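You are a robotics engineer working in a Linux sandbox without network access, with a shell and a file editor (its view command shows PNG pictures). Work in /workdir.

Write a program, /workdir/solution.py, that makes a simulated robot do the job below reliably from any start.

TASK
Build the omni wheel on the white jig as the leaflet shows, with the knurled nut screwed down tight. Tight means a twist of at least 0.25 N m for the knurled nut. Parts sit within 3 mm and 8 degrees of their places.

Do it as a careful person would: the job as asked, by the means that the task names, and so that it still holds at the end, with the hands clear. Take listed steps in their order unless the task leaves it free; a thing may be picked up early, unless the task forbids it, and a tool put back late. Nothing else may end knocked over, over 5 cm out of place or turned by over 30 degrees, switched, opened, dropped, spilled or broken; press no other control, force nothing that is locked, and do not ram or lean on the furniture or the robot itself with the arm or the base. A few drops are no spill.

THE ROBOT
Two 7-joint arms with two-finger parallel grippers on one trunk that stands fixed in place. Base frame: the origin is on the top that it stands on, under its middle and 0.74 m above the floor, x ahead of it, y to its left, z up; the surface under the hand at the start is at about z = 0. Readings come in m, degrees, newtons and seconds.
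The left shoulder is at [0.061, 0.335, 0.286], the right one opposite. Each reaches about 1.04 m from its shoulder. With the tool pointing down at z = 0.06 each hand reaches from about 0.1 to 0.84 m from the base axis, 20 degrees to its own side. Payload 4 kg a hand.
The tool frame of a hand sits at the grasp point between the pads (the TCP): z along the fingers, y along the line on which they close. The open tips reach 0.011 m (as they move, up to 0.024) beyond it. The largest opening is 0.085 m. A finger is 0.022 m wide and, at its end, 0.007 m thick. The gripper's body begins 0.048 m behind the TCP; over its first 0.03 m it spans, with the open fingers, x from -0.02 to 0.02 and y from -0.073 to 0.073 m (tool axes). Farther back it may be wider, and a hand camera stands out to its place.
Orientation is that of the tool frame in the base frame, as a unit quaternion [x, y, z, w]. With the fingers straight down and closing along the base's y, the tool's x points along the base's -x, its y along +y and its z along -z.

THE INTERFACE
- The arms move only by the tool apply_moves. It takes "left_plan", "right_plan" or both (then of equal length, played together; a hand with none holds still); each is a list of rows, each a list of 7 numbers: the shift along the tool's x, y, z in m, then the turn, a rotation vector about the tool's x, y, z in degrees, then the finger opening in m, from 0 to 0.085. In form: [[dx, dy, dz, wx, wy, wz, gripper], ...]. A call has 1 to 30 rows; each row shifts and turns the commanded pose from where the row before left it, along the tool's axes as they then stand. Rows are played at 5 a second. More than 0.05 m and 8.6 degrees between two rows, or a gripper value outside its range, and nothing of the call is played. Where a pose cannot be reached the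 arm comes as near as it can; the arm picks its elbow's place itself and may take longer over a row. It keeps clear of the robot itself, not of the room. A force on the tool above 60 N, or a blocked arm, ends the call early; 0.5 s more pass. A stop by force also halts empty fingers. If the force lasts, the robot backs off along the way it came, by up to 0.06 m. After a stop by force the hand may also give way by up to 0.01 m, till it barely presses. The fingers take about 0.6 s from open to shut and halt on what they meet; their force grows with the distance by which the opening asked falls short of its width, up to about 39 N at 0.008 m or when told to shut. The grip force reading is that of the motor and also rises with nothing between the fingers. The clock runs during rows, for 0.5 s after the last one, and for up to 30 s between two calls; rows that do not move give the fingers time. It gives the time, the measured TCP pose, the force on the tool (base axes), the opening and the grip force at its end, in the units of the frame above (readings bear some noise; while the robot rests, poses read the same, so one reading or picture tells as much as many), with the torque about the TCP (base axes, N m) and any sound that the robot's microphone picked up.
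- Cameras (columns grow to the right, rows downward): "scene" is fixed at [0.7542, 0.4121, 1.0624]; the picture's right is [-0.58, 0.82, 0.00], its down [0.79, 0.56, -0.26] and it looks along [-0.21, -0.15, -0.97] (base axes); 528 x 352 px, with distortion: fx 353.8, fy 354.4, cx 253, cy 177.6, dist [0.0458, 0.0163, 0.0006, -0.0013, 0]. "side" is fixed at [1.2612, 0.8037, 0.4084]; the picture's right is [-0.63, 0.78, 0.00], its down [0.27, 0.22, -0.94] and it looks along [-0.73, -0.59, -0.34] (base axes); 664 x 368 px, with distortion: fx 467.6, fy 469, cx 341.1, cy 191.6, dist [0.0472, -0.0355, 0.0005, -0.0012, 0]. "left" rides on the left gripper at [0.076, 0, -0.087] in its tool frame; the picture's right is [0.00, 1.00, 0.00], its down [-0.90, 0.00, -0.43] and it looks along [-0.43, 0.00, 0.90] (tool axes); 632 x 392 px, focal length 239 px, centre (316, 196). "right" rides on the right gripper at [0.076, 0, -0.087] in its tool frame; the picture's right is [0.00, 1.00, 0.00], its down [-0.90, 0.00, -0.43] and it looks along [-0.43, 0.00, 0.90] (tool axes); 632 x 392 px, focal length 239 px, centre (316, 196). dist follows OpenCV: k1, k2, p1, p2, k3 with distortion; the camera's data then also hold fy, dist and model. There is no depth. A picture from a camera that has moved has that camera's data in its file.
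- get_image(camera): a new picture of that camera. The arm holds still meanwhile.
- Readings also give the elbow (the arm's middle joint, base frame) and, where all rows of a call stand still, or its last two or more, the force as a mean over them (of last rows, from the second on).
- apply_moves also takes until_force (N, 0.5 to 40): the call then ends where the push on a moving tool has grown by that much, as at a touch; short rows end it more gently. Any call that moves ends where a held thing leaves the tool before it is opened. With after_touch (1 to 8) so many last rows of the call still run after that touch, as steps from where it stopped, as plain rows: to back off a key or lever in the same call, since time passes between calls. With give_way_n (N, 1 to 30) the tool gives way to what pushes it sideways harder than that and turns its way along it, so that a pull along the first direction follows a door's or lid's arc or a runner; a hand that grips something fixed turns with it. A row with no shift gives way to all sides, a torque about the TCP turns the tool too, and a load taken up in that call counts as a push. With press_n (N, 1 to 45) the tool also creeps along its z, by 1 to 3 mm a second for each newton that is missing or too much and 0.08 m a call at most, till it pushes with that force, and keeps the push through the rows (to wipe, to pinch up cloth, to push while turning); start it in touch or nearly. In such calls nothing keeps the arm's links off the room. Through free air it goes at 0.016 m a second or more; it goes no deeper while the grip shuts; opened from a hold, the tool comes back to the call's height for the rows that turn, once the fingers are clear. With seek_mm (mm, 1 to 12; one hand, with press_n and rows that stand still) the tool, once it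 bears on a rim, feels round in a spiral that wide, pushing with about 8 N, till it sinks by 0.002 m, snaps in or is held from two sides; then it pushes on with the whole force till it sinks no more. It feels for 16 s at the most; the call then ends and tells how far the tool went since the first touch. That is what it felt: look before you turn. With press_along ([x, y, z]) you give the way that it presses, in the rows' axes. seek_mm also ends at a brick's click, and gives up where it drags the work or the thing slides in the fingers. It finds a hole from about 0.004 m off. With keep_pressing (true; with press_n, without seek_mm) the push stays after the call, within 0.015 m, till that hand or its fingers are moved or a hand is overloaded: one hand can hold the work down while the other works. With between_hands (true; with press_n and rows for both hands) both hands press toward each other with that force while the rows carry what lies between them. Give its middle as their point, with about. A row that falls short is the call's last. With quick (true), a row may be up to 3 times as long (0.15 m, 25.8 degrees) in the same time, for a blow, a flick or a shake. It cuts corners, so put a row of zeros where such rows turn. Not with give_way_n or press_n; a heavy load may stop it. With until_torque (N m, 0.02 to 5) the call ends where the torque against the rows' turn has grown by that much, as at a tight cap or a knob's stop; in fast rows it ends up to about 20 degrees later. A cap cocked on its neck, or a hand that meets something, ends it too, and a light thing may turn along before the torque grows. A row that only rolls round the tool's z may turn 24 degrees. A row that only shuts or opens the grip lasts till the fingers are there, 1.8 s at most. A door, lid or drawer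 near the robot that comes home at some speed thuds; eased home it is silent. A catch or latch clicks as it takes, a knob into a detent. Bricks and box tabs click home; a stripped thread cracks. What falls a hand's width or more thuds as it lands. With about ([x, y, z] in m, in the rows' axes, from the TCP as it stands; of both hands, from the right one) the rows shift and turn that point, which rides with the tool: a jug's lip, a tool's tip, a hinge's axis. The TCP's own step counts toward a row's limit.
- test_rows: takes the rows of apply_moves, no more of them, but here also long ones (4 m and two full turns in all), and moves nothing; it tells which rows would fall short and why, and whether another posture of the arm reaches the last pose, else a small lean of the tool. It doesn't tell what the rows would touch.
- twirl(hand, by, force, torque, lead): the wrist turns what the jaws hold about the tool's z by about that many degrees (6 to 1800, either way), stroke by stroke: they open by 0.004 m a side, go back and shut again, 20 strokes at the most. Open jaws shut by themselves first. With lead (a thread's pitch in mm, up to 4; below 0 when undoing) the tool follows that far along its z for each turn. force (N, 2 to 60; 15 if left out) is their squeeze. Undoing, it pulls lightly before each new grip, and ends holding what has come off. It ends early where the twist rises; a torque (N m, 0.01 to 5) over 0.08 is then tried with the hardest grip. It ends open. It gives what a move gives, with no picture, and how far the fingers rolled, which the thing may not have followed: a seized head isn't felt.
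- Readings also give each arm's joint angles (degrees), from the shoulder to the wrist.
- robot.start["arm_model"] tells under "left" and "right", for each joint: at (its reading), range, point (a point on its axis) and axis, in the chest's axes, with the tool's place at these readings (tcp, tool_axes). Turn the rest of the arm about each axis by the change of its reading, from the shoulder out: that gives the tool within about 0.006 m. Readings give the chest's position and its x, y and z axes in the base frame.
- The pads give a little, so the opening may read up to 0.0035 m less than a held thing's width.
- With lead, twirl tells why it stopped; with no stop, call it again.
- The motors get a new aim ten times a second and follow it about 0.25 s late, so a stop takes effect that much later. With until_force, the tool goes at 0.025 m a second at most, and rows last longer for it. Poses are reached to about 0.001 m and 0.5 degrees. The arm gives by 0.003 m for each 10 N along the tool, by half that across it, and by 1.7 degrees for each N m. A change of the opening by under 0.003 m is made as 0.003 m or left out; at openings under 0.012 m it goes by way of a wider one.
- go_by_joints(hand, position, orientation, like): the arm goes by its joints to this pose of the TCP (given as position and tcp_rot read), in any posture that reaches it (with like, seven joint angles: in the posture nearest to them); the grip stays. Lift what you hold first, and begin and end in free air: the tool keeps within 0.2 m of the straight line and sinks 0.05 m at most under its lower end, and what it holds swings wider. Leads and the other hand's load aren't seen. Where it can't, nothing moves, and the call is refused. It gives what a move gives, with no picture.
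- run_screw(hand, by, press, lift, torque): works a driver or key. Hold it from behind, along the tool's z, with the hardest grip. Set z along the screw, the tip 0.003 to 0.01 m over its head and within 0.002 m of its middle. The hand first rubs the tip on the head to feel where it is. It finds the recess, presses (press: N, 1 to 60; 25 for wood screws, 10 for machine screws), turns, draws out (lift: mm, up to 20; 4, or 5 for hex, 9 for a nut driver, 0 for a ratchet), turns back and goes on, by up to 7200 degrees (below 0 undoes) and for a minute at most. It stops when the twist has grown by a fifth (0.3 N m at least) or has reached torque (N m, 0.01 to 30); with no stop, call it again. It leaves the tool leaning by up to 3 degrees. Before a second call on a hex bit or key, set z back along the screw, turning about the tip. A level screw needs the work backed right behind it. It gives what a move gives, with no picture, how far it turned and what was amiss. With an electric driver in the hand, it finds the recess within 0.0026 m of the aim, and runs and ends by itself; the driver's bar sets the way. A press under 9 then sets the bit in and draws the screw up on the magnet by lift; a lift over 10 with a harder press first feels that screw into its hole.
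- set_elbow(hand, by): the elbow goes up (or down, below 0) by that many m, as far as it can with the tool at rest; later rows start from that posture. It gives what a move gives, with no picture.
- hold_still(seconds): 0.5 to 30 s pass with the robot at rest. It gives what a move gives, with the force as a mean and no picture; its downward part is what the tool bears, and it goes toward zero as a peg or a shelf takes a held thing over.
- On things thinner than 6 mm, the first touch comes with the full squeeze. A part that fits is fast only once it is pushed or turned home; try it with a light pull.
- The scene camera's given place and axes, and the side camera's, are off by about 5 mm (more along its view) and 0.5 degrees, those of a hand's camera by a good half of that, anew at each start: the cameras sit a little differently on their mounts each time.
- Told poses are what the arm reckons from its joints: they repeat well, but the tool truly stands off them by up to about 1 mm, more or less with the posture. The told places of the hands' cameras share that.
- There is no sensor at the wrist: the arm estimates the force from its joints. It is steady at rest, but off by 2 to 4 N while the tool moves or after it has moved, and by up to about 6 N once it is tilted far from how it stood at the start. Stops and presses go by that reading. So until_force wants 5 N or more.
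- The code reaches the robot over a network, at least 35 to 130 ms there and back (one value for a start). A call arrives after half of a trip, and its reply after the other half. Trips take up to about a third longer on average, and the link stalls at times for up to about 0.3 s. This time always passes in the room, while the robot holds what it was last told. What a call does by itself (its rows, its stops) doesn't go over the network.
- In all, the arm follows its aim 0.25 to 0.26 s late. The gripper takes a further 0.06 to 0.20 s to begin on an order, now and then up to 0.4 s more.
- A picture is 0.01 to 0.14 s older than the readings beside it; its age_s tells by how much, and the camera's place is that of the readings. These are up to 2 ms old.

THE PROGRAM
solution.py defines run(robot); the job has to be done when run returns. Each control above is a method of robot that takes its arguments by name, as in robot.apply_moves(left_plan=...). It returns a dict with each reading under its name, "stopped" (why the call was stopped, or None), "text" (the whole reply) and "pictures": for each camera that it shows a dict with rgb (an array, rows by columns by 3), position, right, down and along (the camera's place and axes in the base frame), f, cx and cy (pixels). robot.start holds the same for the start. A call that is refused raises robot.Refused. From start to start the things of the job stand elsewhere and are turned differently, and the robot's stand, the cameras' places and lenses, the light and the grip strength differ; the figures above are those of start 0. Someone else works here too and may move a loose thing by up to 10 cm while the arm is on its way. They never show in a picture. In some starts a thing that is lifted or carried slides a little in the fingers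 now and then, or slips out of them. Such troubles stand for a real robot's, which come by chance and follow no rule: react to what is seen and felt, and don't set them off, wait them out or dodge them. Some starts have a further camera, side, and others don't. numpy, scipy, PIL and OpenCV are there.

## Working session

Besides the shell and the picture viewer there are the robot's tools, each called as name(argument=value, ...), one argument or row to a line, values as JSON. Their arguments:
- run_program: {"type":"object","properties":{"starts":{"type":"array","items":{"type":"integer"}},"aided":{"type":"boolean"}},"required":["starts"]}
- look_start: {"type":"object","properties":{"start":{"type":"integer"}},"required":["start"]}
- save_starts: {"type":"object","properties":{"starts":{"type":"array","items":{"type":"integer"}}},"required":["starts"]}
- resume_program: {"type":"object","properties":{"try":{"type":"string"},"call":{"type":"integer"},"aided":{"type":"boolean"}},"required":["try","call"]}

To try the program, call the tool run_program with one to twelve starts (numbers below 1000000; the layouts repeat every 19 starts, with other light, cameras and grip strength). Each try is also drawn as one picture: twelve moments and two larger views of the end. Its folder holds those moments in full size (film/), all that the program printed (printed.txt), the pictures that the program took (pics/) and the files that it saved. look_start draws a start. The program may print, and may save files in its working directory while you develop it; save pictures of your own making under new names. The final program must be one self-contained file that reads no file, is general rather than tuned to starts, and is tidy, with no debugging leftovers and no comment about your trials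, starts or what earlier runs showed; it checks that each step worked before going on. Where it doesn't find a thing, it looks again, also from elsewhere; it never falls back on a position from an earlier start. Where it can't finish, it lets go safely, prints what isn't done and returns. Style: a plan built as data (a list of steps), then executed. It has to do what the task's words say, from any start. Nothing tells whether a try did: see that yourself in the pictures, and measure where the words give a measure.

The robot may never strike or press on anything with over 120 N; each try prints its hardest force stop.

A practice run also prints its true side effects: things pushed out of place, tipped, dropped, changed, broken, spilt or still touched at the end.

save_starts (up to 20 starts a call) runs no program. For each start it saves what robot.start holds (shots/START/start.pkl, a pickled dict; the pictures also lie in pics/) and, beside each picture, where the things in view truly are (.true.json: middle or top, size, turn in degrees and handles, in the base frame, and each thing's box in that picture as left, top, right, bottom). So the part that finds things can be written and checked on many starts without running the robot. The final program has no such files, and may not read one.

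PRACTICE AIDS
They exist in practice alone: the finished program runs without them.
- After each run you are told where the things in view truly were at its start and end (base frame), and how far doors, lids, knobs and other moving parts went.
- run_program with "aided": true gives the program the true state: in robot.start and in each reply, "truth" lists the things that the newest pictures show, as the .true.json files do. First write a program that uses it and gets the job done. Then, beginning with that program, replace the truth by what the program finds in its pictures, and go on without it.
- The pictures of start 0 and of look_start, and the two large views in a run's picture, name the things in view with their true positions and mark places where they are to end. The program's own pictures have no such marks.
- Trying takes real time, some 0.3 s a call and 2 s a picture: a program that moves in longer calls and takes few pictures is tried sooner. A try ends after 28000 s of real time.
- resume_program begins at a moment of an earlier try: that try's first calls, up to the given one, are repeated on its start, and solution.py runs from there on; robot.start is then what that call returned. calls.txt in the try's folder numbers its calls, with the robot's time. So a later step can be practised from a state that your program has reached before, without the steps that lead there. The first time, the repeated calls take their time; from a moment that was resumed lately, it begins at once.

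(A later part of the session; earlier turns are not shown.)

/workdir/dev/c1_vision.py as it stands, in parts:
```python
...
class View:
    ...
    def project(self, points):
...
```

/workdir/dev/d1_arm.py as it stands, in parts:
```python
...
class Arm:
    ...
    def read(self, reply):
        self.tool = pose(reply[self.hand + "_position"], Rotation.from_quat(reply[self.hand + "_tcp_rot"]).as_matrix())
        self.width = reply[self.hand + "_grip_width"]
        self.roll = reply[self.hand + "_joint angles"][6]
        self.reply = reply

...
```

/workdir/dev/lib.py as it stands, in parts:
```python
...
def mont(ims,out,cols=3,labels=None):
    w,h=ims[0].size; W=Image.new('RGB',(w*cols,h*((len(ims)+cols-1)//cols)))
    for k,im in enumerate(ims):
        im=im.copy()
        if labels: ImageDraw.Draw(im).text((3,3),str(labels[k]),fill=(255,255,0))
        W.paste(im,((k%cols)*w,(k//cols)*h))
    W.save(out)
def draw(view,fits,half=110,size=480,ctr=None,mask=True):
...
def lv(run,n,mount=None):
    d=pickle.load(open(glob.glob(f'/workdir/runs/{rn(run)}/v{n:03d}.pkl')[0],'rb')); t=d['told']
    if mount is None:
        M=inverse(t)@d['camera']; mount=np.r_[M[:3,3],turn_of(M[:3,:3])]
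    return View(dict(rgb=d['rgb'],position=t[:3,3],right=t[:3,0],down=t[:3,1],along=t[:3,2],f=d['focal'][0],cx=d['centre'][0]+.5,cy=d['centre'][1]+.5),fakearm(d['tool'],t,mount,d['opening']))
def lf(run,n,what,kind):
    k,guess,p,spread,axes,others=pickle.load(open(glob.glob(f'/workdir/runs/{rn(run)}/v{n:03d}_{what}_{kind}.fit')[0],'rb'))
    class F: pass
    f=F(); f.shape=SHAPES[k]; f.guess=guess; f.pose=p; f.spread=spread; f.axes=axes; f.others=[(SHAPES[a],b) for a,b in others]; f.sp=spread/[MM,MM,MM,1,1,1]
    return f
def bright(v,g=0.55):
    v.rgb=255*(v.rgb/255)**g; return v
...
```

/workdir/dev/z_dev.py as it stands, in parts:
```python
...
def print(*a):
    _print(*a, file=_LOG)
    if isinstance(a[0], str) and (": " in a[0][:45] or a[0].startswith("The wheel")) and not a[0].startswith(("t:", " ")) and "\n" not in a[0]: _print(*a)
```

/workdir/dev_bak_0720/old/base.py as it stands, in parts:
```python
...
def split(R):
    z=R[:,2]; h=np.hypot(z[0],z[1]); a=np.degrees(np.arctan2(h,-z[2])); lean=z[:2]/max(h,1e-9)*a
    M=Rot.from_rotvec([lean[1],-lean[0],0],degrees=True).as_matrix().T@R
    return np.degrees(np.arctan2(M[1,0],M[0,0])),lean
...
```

```bash
cd /workdir; grep -n "" runs/034_start503/log.txt | sed -n '/STEP roller 3 in the middle/,$p' | grep -v "down 0.008\|lower [973] \|lower 15\| id \|leaflet\|wide" | cut -c1-210; tail -32 runs/034_start503/calls.txt | cut -c1-200
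```

```text
192:STEP roller 3 in the middle plate 378.1
193:  v52 measure roller [208.2 258.7  18. ] yaw -1.4 d [-0.2 -1.2 -0.   0.   0.  -0.9] q 0.61 n 141
195:    down 0.0  err [-0.  -0.6 -0.2] F [-0.3, 1.0, 0.1] w 0.0292 g 0.1 t 384.6 
196:    gripped roller (18, 0) err [-0.  -0.6 -0.1] F [0.0, 1.7, -1.5] w 0.0237 g 24.8 t 385.9 [  10   32   -8  141   -1   24 -105]
197:INJECT early roller at [0.221 0.255 0.06 ] tilt 16
198:    None [0.2263 0.2543 0.0786] 0.0 392.4
199:roller 3 in the middle plate: the part slipped out of the fingers
200:  snap v53
204:survey [] [('nut', 976, 209, 0, 0), ('washer', 716, 82, 0, 0), ('roller', 157, 175, 18, -1), ('roller', 156, 259, 18, 3), ('roller', 186, 261, 18, 0), ('cover', 883, 72, 0, 45)]
205:  v57 measure roller [190.4 261.1  21.5] yaw 13.6 d [ 4.4 -0.3  0.5 -0.6  0.  13.3] q 0.39 n 139
206:      ODD tilt 37
207:roller 3 in the middle plate: the roller can't be reached
208:  snap v58
212:survey [] [('nut', 974, 209, 0, 0), ('roller', 156, 174, 18, 2), ('washer', 715, 82, 0, 0), ('roller', 156, 260, 18, 3), ('roller', 187, 258, 18, 17), ('cover', 882, 72, 0, 45)]
213:  v62 measure roller [190.7 261.8  20.4] yaw 28.9 d [ 4.4  2.1 -0.6  0.1  0.  11.4] q 0.46 n 134
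214:      ODD tilt 28
215:roller 3 in the middle plate: the roller can't be reached
216:  snap v63
220:survey [] [('nut', 975, 209, 0, 0), ('washer', 715, 82, 0, 0), ('roller', 157, 174, 18, 0), ('roller', 157, 258, 18, 3), ('roller', 189, 261, 18, 25), ('cover', 882, 72, 0, 45)]
221:  v67 measure roller [156.  174.7  18. ] yaw 1.5 d [-1.1  0.3 -0.   0.   0.   2. ] q 0.64 n 141
223:    down 0.0  err [ 0.2 -0.1  0.5] F [0.1, 1.4, -0.4] w 0.0303 g 0.1 t 465.7 
224:    gripped roller (18, 0) err [0.2 0.  0.4] F [0.2, 1.7, -0.4] w 0.0237 g 24.2 t 466.9 [  6  41 -44 142  37  24   7]
225:  v68 held roller [464.7 172.6  98.8] yaw 35.1 d [-0.4  0.2 -0.   0.   0.2  0.8] q 0.55 n 87
227:  v68 measure middle [506.1 202.   30.7] yaw 35.8 d [ 0.1  0.2 -0.3 -0.   0.  -0. ] q 0.75 n 966
230:    lower 0  err [-0.  -0.2  1. ] F [-0.8, 1.1, -1.3] w 0.0237 g 25.0 t 478.3 
231:    let go roller  err [0.4 0.5 0.6] F [-0.9, 2.5, -3.3] w 0.0296 g 0.0 t 479.5 [ 16  36 -24 115  55  39 -29]
232:  v69 measure middle [506.2 201.7  30.7] yaw 35.8 d [-0.1 -0.3 -0.1 -0.  -0.   0. ] q 0.79 n 1059
233:  v69 measure roller [465.5 172.   52.5] yaw -144.2 d [-0.2  0.3  0.   0.   0.  -0. ] q 0.59 n 114
234:   seat miss [-0.24  0.27  0.01]
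235:STEP roller 4 in the middle plate 482.1
236:roller 4 in the middle plate: no roller is found that can be taken
237:  snap v70
241:survey [] [('nut', 975, 209, 0, 0), ('washer', 715, 83, 0, 0), ('roller', 156, 258, 18, 3), ('roller', 189, 261, 18, 2), ('cover', 882, 72, 0, 45)]
242:  v74 measure roller [190.2 260.5  21.5] yaw 21.4 d [ 1.1 -0.3  0.5  0.   0.  19.2] q 0.40 n 137
243:      ODD tilt 38
244:roller 4 in the middle plate: the roller can't be reached
245:  snap v75
249:survey [] [('nut', 975, 209, 0, 0), ('washer', 716, 82, 0, 0), ('roller', 191, 260, 18, 17), ('roller', 156, 258, 18, 4), ('cover', 883, 73, 0, 45)]
250:  v79 measure roller [190.5 260.8  20.9] yaw 33.7 d [-0.1  1.4 -0.1  0.9  0.  17.1] q 0.45 n 137
251:      ODD tilt 29
252:roller 4 in the middle plate: the roller can't be reached
253:  snap v80
257:survey [] [('nut', 976, 209, 0, 0), ('washer', 715, 82, 0, 0), ('roller', 156, 261, 18, 1), ('roller', 193, 261, 18, 1), ('cover', 882, 73, 0, 44)]
258:  v84 measure roller [190.  260.8  21.9] yaw 17.2 d [-3.1 -0.7  0.9  0.   0.  16.7] q 0.33 n 138
259:      ODD tilt 38
260:roller 4 in the middle plate: the roller can't be reached
261:  snap v85
265:survey [] [('nut', 975, 208, 0, 0), ('washer', 715, 82, 0, 0), ('roller', 189, 261, 18, 2), ('roller', 156, 259, 18, 3), ('cover', 883, 72, 0, 44)]
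266:  v89 measure roller [189.6 260.5  21.3] yaw 16.5 d [ 0.2 -0.6  0.3  0.7  0.  14.9] q 0.37 n 138
267:      ODD tilt 39
268:roller 4 in the middle plate: the roller can't be reached
269:  snap v90
273:survey [] [('nut', 976, 209, 0, 0), ('washer', 716, 82, 0, 0), ('roller', 156, 258, 18, 3), ('roller', 190, 259, 18, 19), ('cover', 883, 72, 0, 44)]
274:roller 4 in the middle plate: no roller is found that can be taken
275:  snap v94
279:survey [] [('nut', 976, 209, 0, 0), ('washer', 716, 82, 0, 0), ('roller', 188, 261, 18, 14), ('roller', 156, 261, 18, 1), ('cover', 882, 73, 0, 45)]
280:roller 4 in the middle plate: no roller is found that can be taken
281:  snap v98
285:survey [] [('nut', 977, 209, 0, 0), ('washer', 716, 82, 0, 0), ('roller', 189, 260, 18, 23), ('roller', 156, 258, 18, 1), ('cover', 882, 72, 0, 45)]
286:  v102 measure roller [155.2 258.4  18. ] yaw 1.3 d [-1.1  0.1  0.   0.   0.   0.1] q 0.67 n 102
288:    down 0.0  err [ 0.2 -0.  -0.2] F [-1.2, 1.5, -0.4] w 0.054 g 0.1 t 629.1 
289:    gripped roller (27, 2) err [ 0.2  0.3 -0.2] F [-0.3, 1.9, 0.1] w 0.0522 g 24.6 t 630.8 [ -6  40 -30 142  18  28 -40]
290:roller 4 in the middle plate: a move was stopped: stopped in row 2 (left hand): the force on the tool passed its limit at 72 N (the readings are from after the stop); the commanded pose is now the measured 
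291:withdrawing: a move was stopped: stopped in row 3 (left hand): the force on the tool passed its limit at 72 N (the readings are from after the stop); the commanded pose is now the measured one
292:withdrawing: a move was stopped: stopped in row 3 (left hand): the force on the tool passed its limit at 73 N (the readings are from after the stop); the commanded pose is now the measured one
293:withdrawing: a move was stopped: stopped in row 4 (left hand): the force on the tool passed its limit at 72 N (the readings are from after the stop); the commanded pose is now the measured one
294:withdrawing: a move was stopped: stopped in row 4 (left hand): the force on the tool passed its limit at 69 N (the readings are from after the stop); the commanded pose is now the measured one
295:    stopped in row 4 (left hand): the force on the tool passed its limit at 68 N (the readings are from after the stop); the commanded pose is now the measured one [0.1626 0.2603 0.0454] 0.034 639.2
296:withdrawing: the part slipped out of the fingers
297:Not done: roller 4 in the middle plate; roller 5 in the middle plate; cover plate on the middle plate; washer on the stud; nut started on the stud; nut screwed down tight.
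409 599.7 s apply_moves
410 599.9 s get_image
411 601.8 s apply_moves
412 601.9 s get_image
413 605.7 s get_image
414 605.9 s get_image
415 607.3 s apply_moves
416 608.3 s apply_moves
417 610.2 s apply_moves
418 612.3 s apply_moves
419 612.4 s get_image
420 614.6 s apply_moves
421 614.7 s get_image
422 616.8 s apply_moves
423 616.9 s get_image
424 621.9 s apply_moves
425 625.5 s apply_moves
426 625.6 s get_image
427 626.9 s apply_moves
428 628.1 s apply_moves
429 629.1 s apply_moves
430 630.8 s apply_moves
431 632.0 s apply_moves
432 632.9 s apply_moves
433 634.1 s apply_moves
434 635.3 s apply_moves
435 636.6 s apply_moves
436 637.9 s apply_moves
437 639.2 s apply_moves
438 640.8 s apply_moves
439 642.4 s apply_moves
440 643.8 s apply_moves
```

View /workdir/runs/034_start503/film.png

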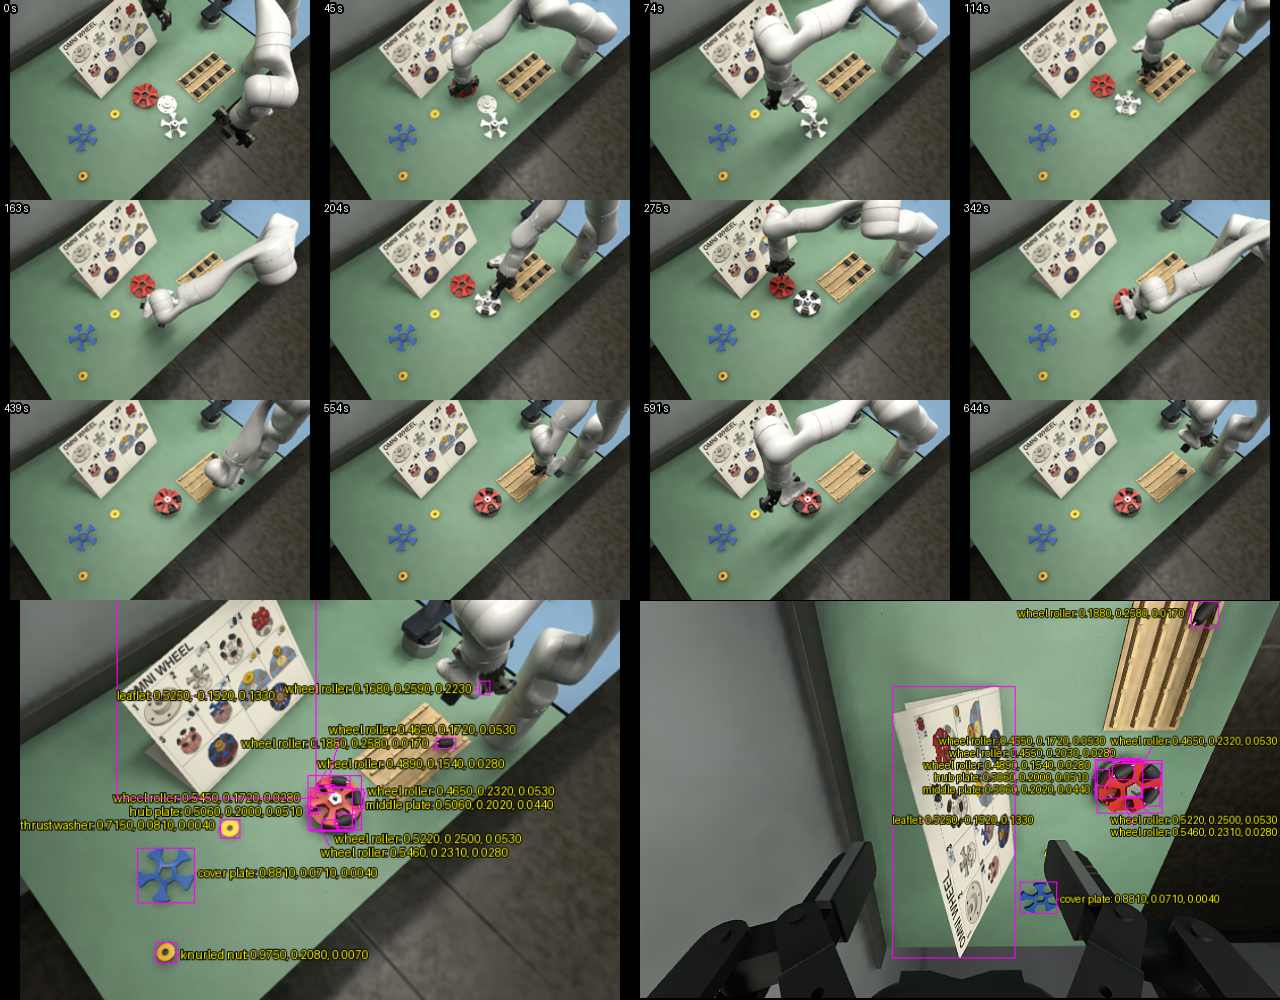

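```bash
cd /workdir; grep -n "" runs/034_start510/log.txt | sed -n '/STEP roller 5 in the hub/,$p' | grep "survey\|INJECT\|STEP\|: [a-z]\|ODD" | cut -c1-330 | head -24
python3 - <<'E'
import glob,re,collections,numpy as np
W=collections.defaultdict(list)
for f in glob.glob('/workdir/runs/0[23]*/log.txt'):
    for m in re.finditer(r'gripped (\w+) \((\d+), ([\d.]+)\) .* w ([\d.]+) g',open(f).read()):
        W[m[1],int(m[2])>=30,float(m[3])>0 and m[1]=='roller'].append(float(m[4])*1000)
for k,v in sorted(W.items()): print(k,len(v),np.percentile(v,[0,2,50,98,100]).round(1), sorted(np.round(v,1))[:3], sorted(np.round(v,1))[-3:])
E
cat > /tmp/v.py <<'E'
exec(open('/workdir/dev/lib.py').read())
r='034_start503'
ims=[]
for n in (57,79):
    v=bright(lv(r,n)); f=lf(r,n,'measure','roller'); ims.append(draw(v,f,half=70))
for n in (54,55):
    v=bright(lv(r,n)); c=v.project(np.array([0.188,0.258,0.017])); ims.append(draw(v,[],half=50,ctr=c))
r='034_start510'
ns=sorted(int(f[-7:-4]) for f in glob.glob(f'/workdir/runs/{r}/v???.pkl'))[-3:-1]
for n in ns:
    v=bright(lv(r,n)); c=v.project(np.array([0.278,0.175,0.017])); ims.append(draw(v,[],half=50,ctr=c))
print(ns)
mont(ims,'/workdir/t.png',cols=3)
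E
python3 /tmp/v.py
```

```text
105:STEP roller 5 in the hub plate 193.5
110:INJECT early roller at [0.26  0.176 0.118] tilt 0
112:roller 5 in the hub plate: the part slipped out of the fingers
118:survey [] [('washer', 703, 255, 0, 0), ('roller', 261, 260, 18, 0), ('nut', 855, 109, 0, 0), ('roller', 208, 174, 18, 2), ('roller', 208, 260, 18, -2), ('roller', 279, 174, 18, 127), ('cover', 862, 312, 0, 5), ('roller', 155, 257, 18, 3), ('roller', 156, 174, 18, -1), ('middle', 596, 78, 0, 9)]
133:STEP middle plate on the hub 261.5
138:INJECT early middle at [0.598 0.078 0.07 ] tilt 0
140:middle plate on the hub: the part slipped out of the fingers
146:survey [] [('roller', 208, 259, 18, -3), ('washer', 703, 255, 0, 0), ('nut', 855, 109, 0, 0), ('roller', 208, 174, 18, -2), ('cover', 862, 312, 0, 5), ('roller', 279, 174, 18, 122), ('roller', 155, 258, 18, -3), ('roller', 155, 174, 18, -2), ('middle', 593, 79, 0, 9)]
163:STEP roller 1 in the middle plate 324.4
178:STEP roller 2 in the middle plate 354.3
193:STEP roller 3 in the middle plate 381.3
208:STEP roller 4 in the middle plate 407.5
223:STEP roller 5 in the middle plate 435.5
224:roller 5 in the middle plate: no roller is found that can be taken
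229:survey [] [('washer', 702, 255, 0, 0), ('nut', 855, 109, 0, 0), ('roller', 279, 174, 18, 127), ('cover', 861, 311, 0, 5)]
230:roller 5 in the middle plate: no roller is found that can be taken
235:survey [] [('washer', 703, 255, 0, 0), ('nut', 855, 110, 0, 0), ('cover', 862, 312, 0, 5), ('roller', 279, 174, 18, 128)]
236:roller 5 in the middle plate: no roller is found that can be taken
241:survey [] [('washer', 702, 255, 0, 0), ('nut', 854, 109, 0, 0), ('roller', 278, 175, 18, 122), ('cover', 861, 311, 0, 5)]
242:roller 5 in the middle plate: no roller is found that can be taken
247:survey [] [('washer', 703, 255, 0, 0), ('nut', 855, 109, 0, 0), ('roller', 278, 174, 18, 127), ('cover', 862, 311, 0, 5)]
248:roller 5 in the middle plate: no roller is found that can be taken
253:survey [] [('washer', 702, 255, 0, 0), ('nut', 855, 109, 0, 0), ('roller', 278, 174, 18, 127), ('cover', 861, 311, 0, 5)]
254:roller 5 in the middle plate: no roller is found that can be taken
('cover', False, False) 20 [45.1 45.1 45.6 46.3 46.5] [np.float64(45.1), np.float64(45.2), np.float64(45.2)] [np.float64(45.6), np.float64(46.1), np.float64(46.5)]
('cover', True, False) 14 [14.  14.1 14.8 15.3 15.3] [np.float64(14.0), np.float64(14.4), np.float64(14.4)] [np.float64(14.9), np.float64(15.2), np.float64(15.3)]
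('hub', False, False) 19 [28.7 28.7 29.  29.3 29.3] [np.float64(28.7), np.float64(28.8), np.float64(28.8)] [np.float64(29.3), np.float64(29.3), np.float64(29.3)]
('middle', False, False) 36 [32.9 41.8 46.  47.2 49.3] [np.float64(32.9), np.float64(45.6), np.float64(45.6)] [np.float64(46.1), np.float64(46.3), np.float64(49.3)]
('nut', False, False) 37 [ 0.  26.4 37.5 38.1 38.1] [np.float64(0.0), np.float64(36.7), np.float64(36.8)] [np.float64(38.1), np.float64(38.1), np.float64(38.1)]
('nut', True, False) 30 [ 0.   8.1 37.6 38.1 38.1] [np.float64(0.0), np.float64(14.0), np.float64(36.7)] [np.float64(38.1), np.float64(38.1), np.float64(38.1)]
('roller', False, False) 187 [22.6 22.7 23.2 23.8 24.1] [np.float64(22.6), np.float64(22.7), np.float64(22.7)] [np.float64(24.0), np.float64(24.0), np.float64(24.1)]
('roller', False, True) 3 [46.4 46.4 46.4 52.  52.2] [np.float64(46.4), np.float64(46.4), np.float64(52.2)] [np.float64(46.4), np.float64(46.4), np.float64(52.2)]
('washer', False, False) 28 [40.6 40.6 41.3 42.1 42.2] [np.float64(40.6), np.float64(40.6), np.float64(40.6)] [np.float64(42.1), np.float64(42.1), np.float64(42.2)]
('washer', True, False) 3 [40.8 40.8 42.  42.  42. ] [np.float64(40.8), np.float64(42.0), np.float64(42.0)] [np.float64(40.8), np.float64(42.0), np.float64(42.0)]
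[83, 84]
```

View /workdir/t.png

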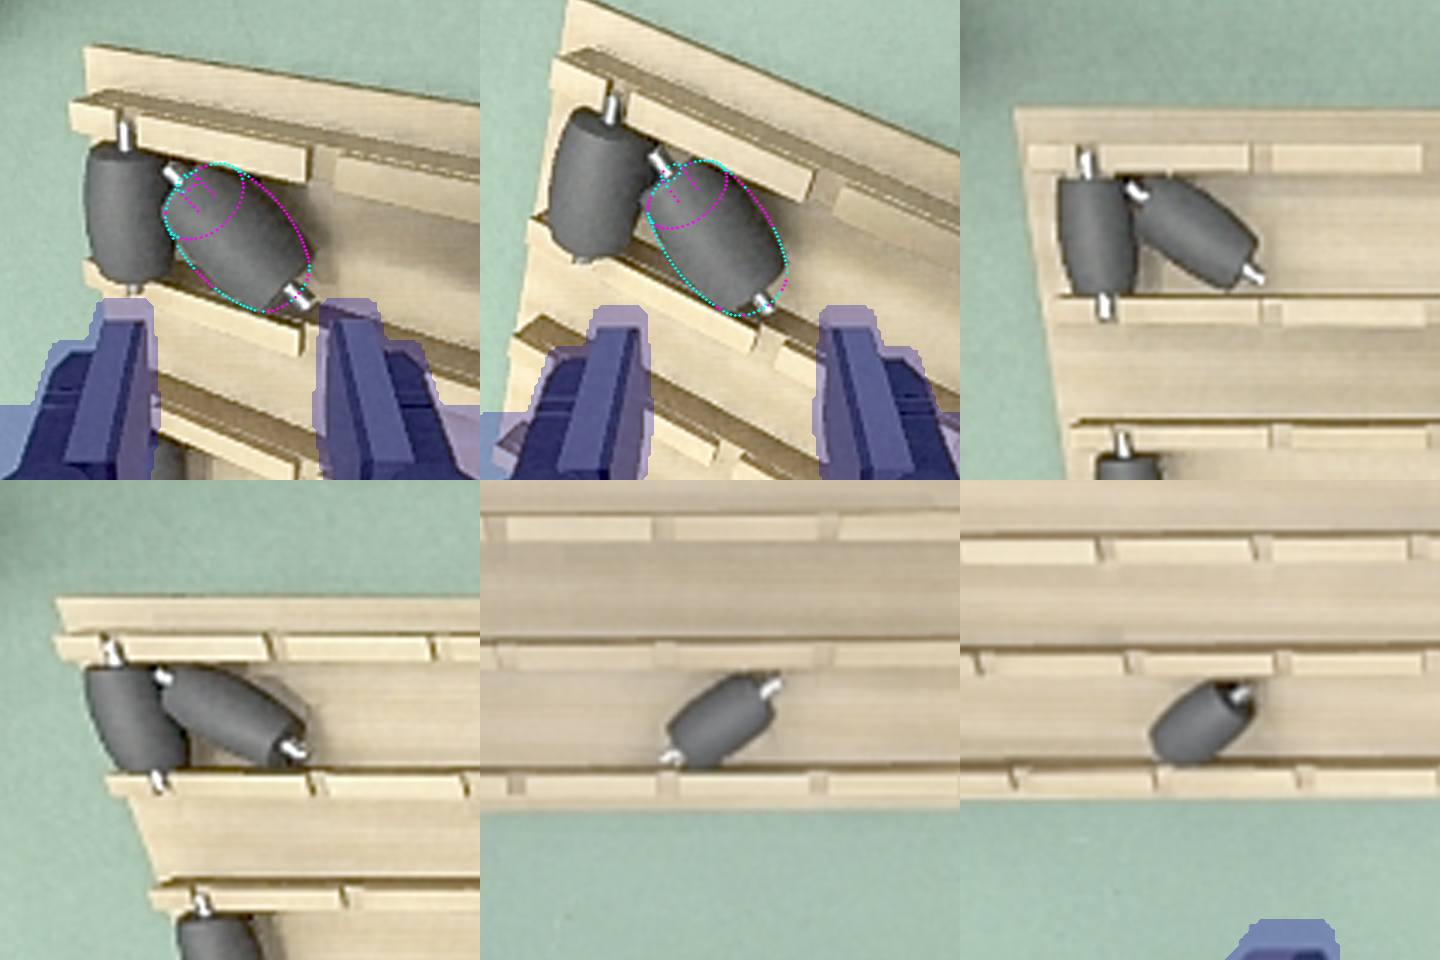

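```bash
cd /workdir; grep -B3 -A3 SLID runs/020_start204/log.txt runs/030_start403/log.txt | cut -c1-190; python3 - <<'E'
import glob,re,collections,numpy as np
W=collections.defaultdict(list)
for f in glob.glob('/workdir/runs/0[23]0_*/log.txt')+glob.glob('/workdir/runs/01[23]_*/log.txt'):
    for m in re.finditer(r'held (\w+) \[.*?\] yaw \S+ d \[(.*?)\]',open(f).read()):
        d=np.array(m[2].split(),float); W[m[1]].append((np.hypot(d[0],d[2]).round(1),abs(d[4]),f[14:26]))
for k,v in W.items(): print(k,len(v),[(float(a),float(b),c) for a,b,c in sorted(v)[-6:]])
E
grep -n "apply_moves\|get_image" runs/034_start510/calls.txt | awk '$2>434 && $2<456' 
```

```text
runs/020_start204/log.txt-    gripped nut (48,) err [ 0.3 -0.4  0.7] F [-2.3, -1.1, 0.1] w 0.0367 g 34.8 t 444.0 [ 2 82 -2 28  8 22 -8]
runs/020_start204/log.txt-  v59 held nut [731.9 294.1  35.7] yaw -0.6 d [-1.6  0.4  4.2 -0.2  0.9 -0.4] q 0.62 n 115
runs/020_start204/log.txt-  v59 wide nut [732.1 294.4  34.7] yaw -0.7 d [-2.4  0.2  4.9  0.   1.5 -0. ] q 0.69 n 115
runs/020_start204/log.txt:      SLID
runs/020_start204/log.txt-    lower 7  err [-0.1  0.5  0.1] F [-2.6, 0.1, -0.8] w 0.0367 g 34.6 t 451.6 
runs/020_start204/log.txt-    lower 3  err [ 0.1  0.5 -0.3] F [-1.9, -0.5, 0.1] w 0.0367 g 35.0 t 452.8 
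runs/020_start204/log.txt-    lower 0  err [ 0.3  0.2 -0.4] F [-1.3, -0.9, -0.7] w 0.0367 g 35.1 t 453.8 
--
runs/030_start403/log.txt-    gripped hub (0, 0) err [-0.  -0.6  0.1] F [-0.7, 1.4, 1.0] w 0.0288 g 34.7 t 42.9 [-33  52 -51 105  52  51  59]
runs/030_start403/log.txt-  v11 held hub [504.9 201.3  41.3] yaw 35.6 d [ 0.7 -0.3  3.9  0.1 -0.5  0.2] q 0.38 n 775
runs/030_start403/log.txt-  v11 wide hub [504.9 201.4  30.3] yaw 35.8 d [ 0.6 -0.3 14.9  0.  -0.7  0. ] q 0.75 n 842
runs/030_start403/log.txt:      SLID
runs/030_start403/log.txt-  v11 measure jig [505.  202.1   0.1] yaw 36.0 d [ 0.1  0.1  0.1  0.   0.  -0. ] q 0.81 n 186
runs/030_start403/log.txt-    lower 6  err [ 0.3 -0.4  0.5] F [-1.5, 1.1, 0.5] w 0.0288 g 34.6 t 50.2 
runs/030_start403/log.txt-    lower 0  err [ 0.2 -0.1  0.1] F [-0.5, -0.4, -0.4] w 0.0288 g 34.7 t 51.4 
hub 34 [(0.6, 0.5, '020_start203'), (0.7, 0.1, '020_start207'), (1.6, 0.2, '020_start204'), (2.3, 0.2, '030_start408'), (4.0, 0.5, '030_start403'), (4.1, 0.2, '030_start412')]
roller 343 [(1.1, 0.4, '030_start410'), (1.2, 0.3, '012_start2/l'), (1.2, 0.4, '020_start206'), (1.2, 0.4, '030_start409'), (1.3, 0.3, '020_start194'), (1.9, 0.6, '030_start410')]
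middle 53 [(1.7, 0.2, '030_start401'), (1.8, 0.0, '030_start405'), (1.8, 0.1, '020_start198'), (1.9, 0.1, '020_start194'), (1.9, 0.1, '020_start200'), (2.7, 0.1, '020_start191')]
cover 66 [(1.7, 0.4, '020_start203'), (1.9, 0.0, '013_start104'), (1.9, 0.1, '020_start195'), (1.9, 0.2, '030_start407'), (1.9, 0.5, '030_start400'), (2.0, 0.1, '020_start204')]
washer 56 [(1.6, 0.8, '013_start113'), (1.6, 0.8, '030_start406'), (1.6, 0.9, '030_start410'), (1.7, 0.5, '030_start404'), (1.7, 0.9, '013_start106'), (2.5, 0.7, '020_start202')]
nut 66 [(3.6, 0.6, '030_start408'), (3.9, 1.1, '030_start400'), (4.2, 1.0, '030_start412'), (4.4, 0.2, '020_start207'), (4.4, 0.8, '020_start198'), (4.5, 0.9, '020_start204')]
302:302 434.1 s apply_moves
303:303 435.5 s apply_moves
304:304 435.6 s get_image
305:305 436.9 s get_image
306:306 437.0 s get_image
307:307 438.4 s apply_moves
308:308 439.4 s apply_moves
309:309 442.3 s apply_moves
310:310 444.3 s apply_moves
311:311 444.4 s get_image
312:312 446.5 s apply_moves
313:313 446.6 s get_image
314:314 448.4 s apply_moves
315:315 448.5 s get_image
316:316 453.0 s get_image
317:317 453.1 s get_image
318:318 454.7 s apply_moves
319:319 455.7 s apply_moves
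```

```bash
cd /workdir; sed -n '/^STEP hub/,/^STEP roller 1/p' runs/034_start503/log.txt | grep -v " id \|^leaflet\|wide" | cut -c1-170 | head -24;  sed -n '/^STEP nut started/,/^STEP nut screwed/p' runs/034_start505/log.txt | grep -v " id \|^leaflet\|wide\|down 0.008\|lower [73] " | cut -c1-170
```

```text
STEP hub plate on the jig 32.9
  v10 measure middle [555.1 105.   -0.6] yaw 0.3 d [ 0.1 -0.3 -0.6  0.   0.   0. ] q 0.71 n 1495
    down 0.008  err [-0.3  0.4 -0.1] F [-1.6, 1.4, -1.2] w 0.0703 g 0.1 t 44.2 
    down 0.0  err [ 0.1 -0.1  0.5] F [-0.2, 1.4, -1.8] w 0.0703 g 0.1 t 45.2 
    gripped middle (0, 0) err [ 1.2 -0.5  8.2] F [-2.8, 1.5, 10.1] w 0.0329 g 24.9 t 47.1 [ 17  50 -16  84  16  49  70]
hub plate on the jig: the fingers didn't close on the middle
  snap v11
survey [] [('nut', 976, 209, 0, 0), ('roller', 313, 258, 18, 0), ('roller', 366, 260, 18, 0), ('roller', 262, 261, 18, 1), ('roller', 262, 175, 18, -1), ('roller', 209, 2
  v15 measure hub [551.4 299.9  -0.5] yaw 53.4 d [ 0.   0.1 -0.5  0.   0.  -0.3] q 0.76 n 1086
    down 0.008  err [0.2 0.3 0.6] F [-1.0, 1.4, -1.8] w 0.0481 g 0.1 t 78.3 
    down 0.0  err [ 0.4  0.3 -0.1] F [-1.4, 0.0, -0.2] w 0.0481 g 0.0 t 79.4 
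    gripped hub (0, 0) err [ 0.1  0.2 -0. ] F [-1.4, 1.2, -1.7] w 0.0292 g 24.7 t 80.8 [   4   43    1   97   -1   40 -110]
  v16 held hub [505.9 201.7  44.9] yaw 36.2 d [-0.3  0.6  0.3  0.  -0.  -0. ] q 0.72 n 755
  v16 measure jig [505.6 201.8  -0.2] yaw 35.9 d [-0.3 -0.3 -0.2  0.  -0.  -0.1] q 0.73 n 176
    lower 6  err [-0.   0.1  0. ] F [-0.6, 1.5, -3.4] w 0.0292 g 24.7 t 88.4 
    lower 0  err [ 0.2 -0.  -0.4] F [0.3, 1.3, -4.2] w 0.0292 g 24.0 t 89.6 
    let go hub  err [ 0.1 -0.  -0.1] F [-0.5, 1.0, -2.5] w 0.0414 g 0.0 t 90.8 [  14   38   -3  102    3   40 -109]
  v17 measure hub [505.6 202.   19.4] yaw 35.8 d [ 0.3  0.  -0.4  0.2  0.2 -0.2] q 0.74 n 1046
   seat miss [ 0.21  0.12 -0.4 ]
STEP roller 1 in the hub plate 93.7
STEP nut started on the stud 673.2
  v88 measure nut [974.1 335.8   0.1] yaw 0.0 d [-0.4  0.3  0.1  0.   0.   0. ] q 0.70 n 140
    down 0.0  err [ 0.1 -0.2  0.4] F [0.9, -2.2, 0.0] w 0.0545 g 0.1 t 682.0 
    gripped nut (39, 1) err [-0.1  0.2  0.1] F [0.4, -2.1, 0.1] w 0.0379 g 37.3 t 683.4 [-2 79 -6 30  8 32 -2]
INJECT early nut at [0.936 0.337 0.039] tilt 39
    None [0.9282 0.3366 0.0692] 0.0 691.4
nut started on the stud: the part slipped out of the fingers
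  snap v89
survey [] [('nut', 935, 342, 0, 0)]
  v93 measure nut [935.6 343.1   0. ] yaw 0.0 d [0.4 0.7 0.  0.  0.  0. ] q 0.67 n 147
    down 0.0  err [ 0.4 -0.3  0.5] F [0.9, -1.0, 1.8] w 0.0533 g 0.0 t 714.2 
    gripped nut (33, 1) err [ 0.3 -0.3 -0. ] F [-0.2, -0.6, 2.3] w 0.0372 g 37.5 t 715.7 [  4  76   7  33   6  40 -23]
INJECT early nut at [0.917 0.343 0.041] tilt 33
    None [0.9099 0.3409 0.0703] 0.0 723.8
nut started on the stud: the part slipped out of the fingers
  snap v94
survey ['nut'] []
survey ['nut'] []
survey [] [('nut', 918, 380, 0, 0)]
  v103 measure nut [921.4 384.2  -0.1] yaw 0.0 d [ 3.   3.9 -0.1  0.   0.   0. ] q 0.79 n 144
    down 0.0  err [-0.2  0.4  0.5] F [0.5, -2.6, 3.0] w 0.054 g 0.2 t 766.8 
    gripped nut (30, 1) err [0.7 0.8 8.1] F [2.4, -2.8, 1.9] w 0.0 g 29.6 t 769.0 [-10  76  -9  29  -6  47  28]
nut started on the stud: the fingers didn't close on the nut
  snap v104
survey ['nut'] []
survey ['nut'] []
survey [] [('nut', 933, 377, 0, 0)]
  v113 measure nut [935.2 380.4  -0. ] yaw 0.0 d [ 2.7  3.8 -0.   0.   0.   0. ] q 0.72 n 151
    down 0.0  err [0.5 0.6 0.6] F [0.4, -1.9, 3.0] w 0.054 g 0.1 t 811.5 
    gripped nut (36, 1) err [0.4 0.5 0.4] F [0.4, -1.9, 3.0] w 0.0367 g 38.3 t 813.0 [ 11  80  36  29 -16  45 -34]
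  v114 held nut [730.6 356.2  38.5] yaw -1.3 d [ 0.  -0.4  1.4 -0.1  0.8 -0.1] q 0.67 n 93
    lower 0  err [-0.1 -0.1 -0.1] F [1.8, -1.3, -0.3] w 0.0367 g 38.2 t 824.6 
    let go nut  err [ 0.  -0.2  0.2] F [2.1, -1.4, 0.5] w 0.0468 g 0.1 t 825.9 [ 26  56  31  94 -17   7 -26]
  v115 measure nut [730.  354.4  14.2] yaw 0.0 d [ 0.  -0.6  0.   0.   0.   0. ] q 0.60 n 219
      ODD tilt 180
  v116 measure nut [729.3 354.3  14.3] yaw 0.0 d [-0.8 -0.1  0.   0.   0.   0. ] q 0.72 n 218
    down 0.0  err [-0.6  0.2  0.1] F [1.2, -2.2, 3.6] w 0.054 g 0.0 t 838.3 
    gripped nut (63, 2) err [-0.2  0.1  0.3] F [0.7, -2.1, 2.9] w 0.0377 g 37.6 t 839.5 [ 30  68  33 114 -14 -49 -33]
  v117 held nut [466.3 353.1  57.8] yaw -123.7 d [-0.6 -0.4 -0.9 -0.  -1.   0.1] q 0.62 n 192
    lower 0  err [0.4 0.1 1.7] F [2.4, 1.9, 4.0] w 0.0377 g 38.2 t 852.7 
    let go nut  err [0.5 0.2 0.4] F [-0.4, 2.0, 4.2] w 0.048 g 0.4 t 853.9 [-13  69 -11  61   2  95 -12]
  v118 measure nut [479.1 354.6  -0. ] yaw 16.1 d [ 3.8 -1.5 -0.   0.   0.   0. ] q 0.67 n 140
    down 0.0  err [-0.  -0.9  0.5] F [0.0, 0.4, 1.2] w 0.0535 g 0.1 t 862.5 
    gripped nut (0, 0) err [ 0.1 -0.4  0.5] F [0.0, 0.8, 1.1] w 0.0379 g 37.4 t 864.4 [ -8  40  -7 111   9  30 -21]
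  v119 heldU nut [482.7 355.2  57.9] yaw 16.1 d [ 3.1  0.9 -3.9  0.1 -4.8 -0. ] q 0.51 n 185
  v119 held nut [478.6 354.1  39.7] yaw 16.1 d [-0.5  0.7  0.2  0.  -0.1 -0. ] q 0.79 n 103
  v120 held nut [471.9 188.5  96.9] yaw 21.3 d [-0.4  0.7  0.1  0.1 -0.2 -0. ] q 0.75 n 104
  v120 measure hub [505.4 202.3  19.6] yaw 35.3 d [ 0.1  0.  -0.  -0.   0.  -1.1] q 0.58 n 133
   nut touches at [-0.48307166 -0.44887736  0.79832452]
    twirl 360 0.45 [None, 897.5, 360.0, 3, [0.9, 0.4, 0.8]]
  v121 measure nut [505.1 201.8  80.2] yaw 35.3 d [-0.5 -0.2 -0.4 -0.1 -0.1 -0. ] q 0.64 n 134
   seat miss [-0.45 -0.23 -0.36]
STEP nut screwed down tight 900.4
```

```bash
cd /workdir; awk '$2>40 && $2<53' runs/034_start503/calls.txt; awk '$2>764 && $2<775' runs/034_start505/calls.txt; grep -m2 survey runs/034_start503/log.txt | grep -o "('middle[^)]*)";  grep survey runs/034_start503/log.txt | grep -o "('middle[^)]*)"; grep -h "gripped" runs/0[123]*/log.txt | awk -F'err ' '{split($2,a,"]"); n=split(a[1],b," "); z=b[n]; if (z>2.5||z<-2.5) print}' | cut -c1-150
cat > /tmp/v.py <<'E'
exec(open('/workdir/dev/lib.py').read())
r='034_start503'
ims=[]
v=bright(lv(r,10)); f=lf(r,10,'measure','middle'); ims.append(draw(v,f,half=150))
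v=bright(lv(r,11)); ims.append(draw(v,f,half=190,mask=False))
r='034_start505'
v=bright(lv(r,103)); f=lf(r,103,'measure','nut'); ims.append(draw(v,f,half=80))
v=bright(lv(r,104)); ims.append(draw(v,f,half=150,mask=False))
mont(ims,'/workdir/t.png',cols=2)
E
python3 /tmp/v.py
```

```text
21 40.1 s apply_moves
22 41.6 s apply_moves
23 41.7 s get_image
24 43.0 s apply_moves
25 44.2 s apply_moves
26 45.2 s apply_moves
27 47.1 s apply_moves
28 49.0 s apply_moves
29 49.1 s get_image
30 49.2 s get_image
31 50.6 s apply_moves
32 52.2 s apply_moves
545 764.6 s apply_moves
546 765.8 s apply_moves
547 766.8 s apply_moves
548 769.0 s apply_moves
549 770.6 s apply_moves
550 770.7 s get_image
551 770.8 s get_image
552 772.2 s apply_moves
553 773.8 s apply_moves
('middle', 553, 106, 0, 0)
('middle', 555, 105, 0, 0)
('middle', 553, 106, 0, 0)
('middle', 555, 105, 0, 0)
('middle', 531, 56, 0, 64)
('middle', 530, 56, 0, 64)
('middle', 536, 57, 0, 68)
    gripped roller (0, False) err [1.5 0.6 6.3] F [0.6, -1.0, 8.9] w 0.0 g 22.8 t 387.5 [ -6  71 -58  57  56  76 -11]
    gripped roller (0, False) err [-1.  -0.1  6.7] F [0.8, -1.0, 2.0] w 0.0 g 31.9 t 239.0 [-150  -27 -155  140  -36   19   49]
    gripped middle (0, 0) err [ 1.2 -0.5  8.2] F [-2.8, 1.5, 10.1] w 0.0329 g 24.9 t 47.1 [ 17  50 -16  84  16  49  70]
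    gripped nut (30, 1) err [0.7 0.8 8.1] F [2.4, -2.8, 1.9] w 0.0 g 29.6 t 769.0 [-10  76  -9  29  -6  47  28]
```

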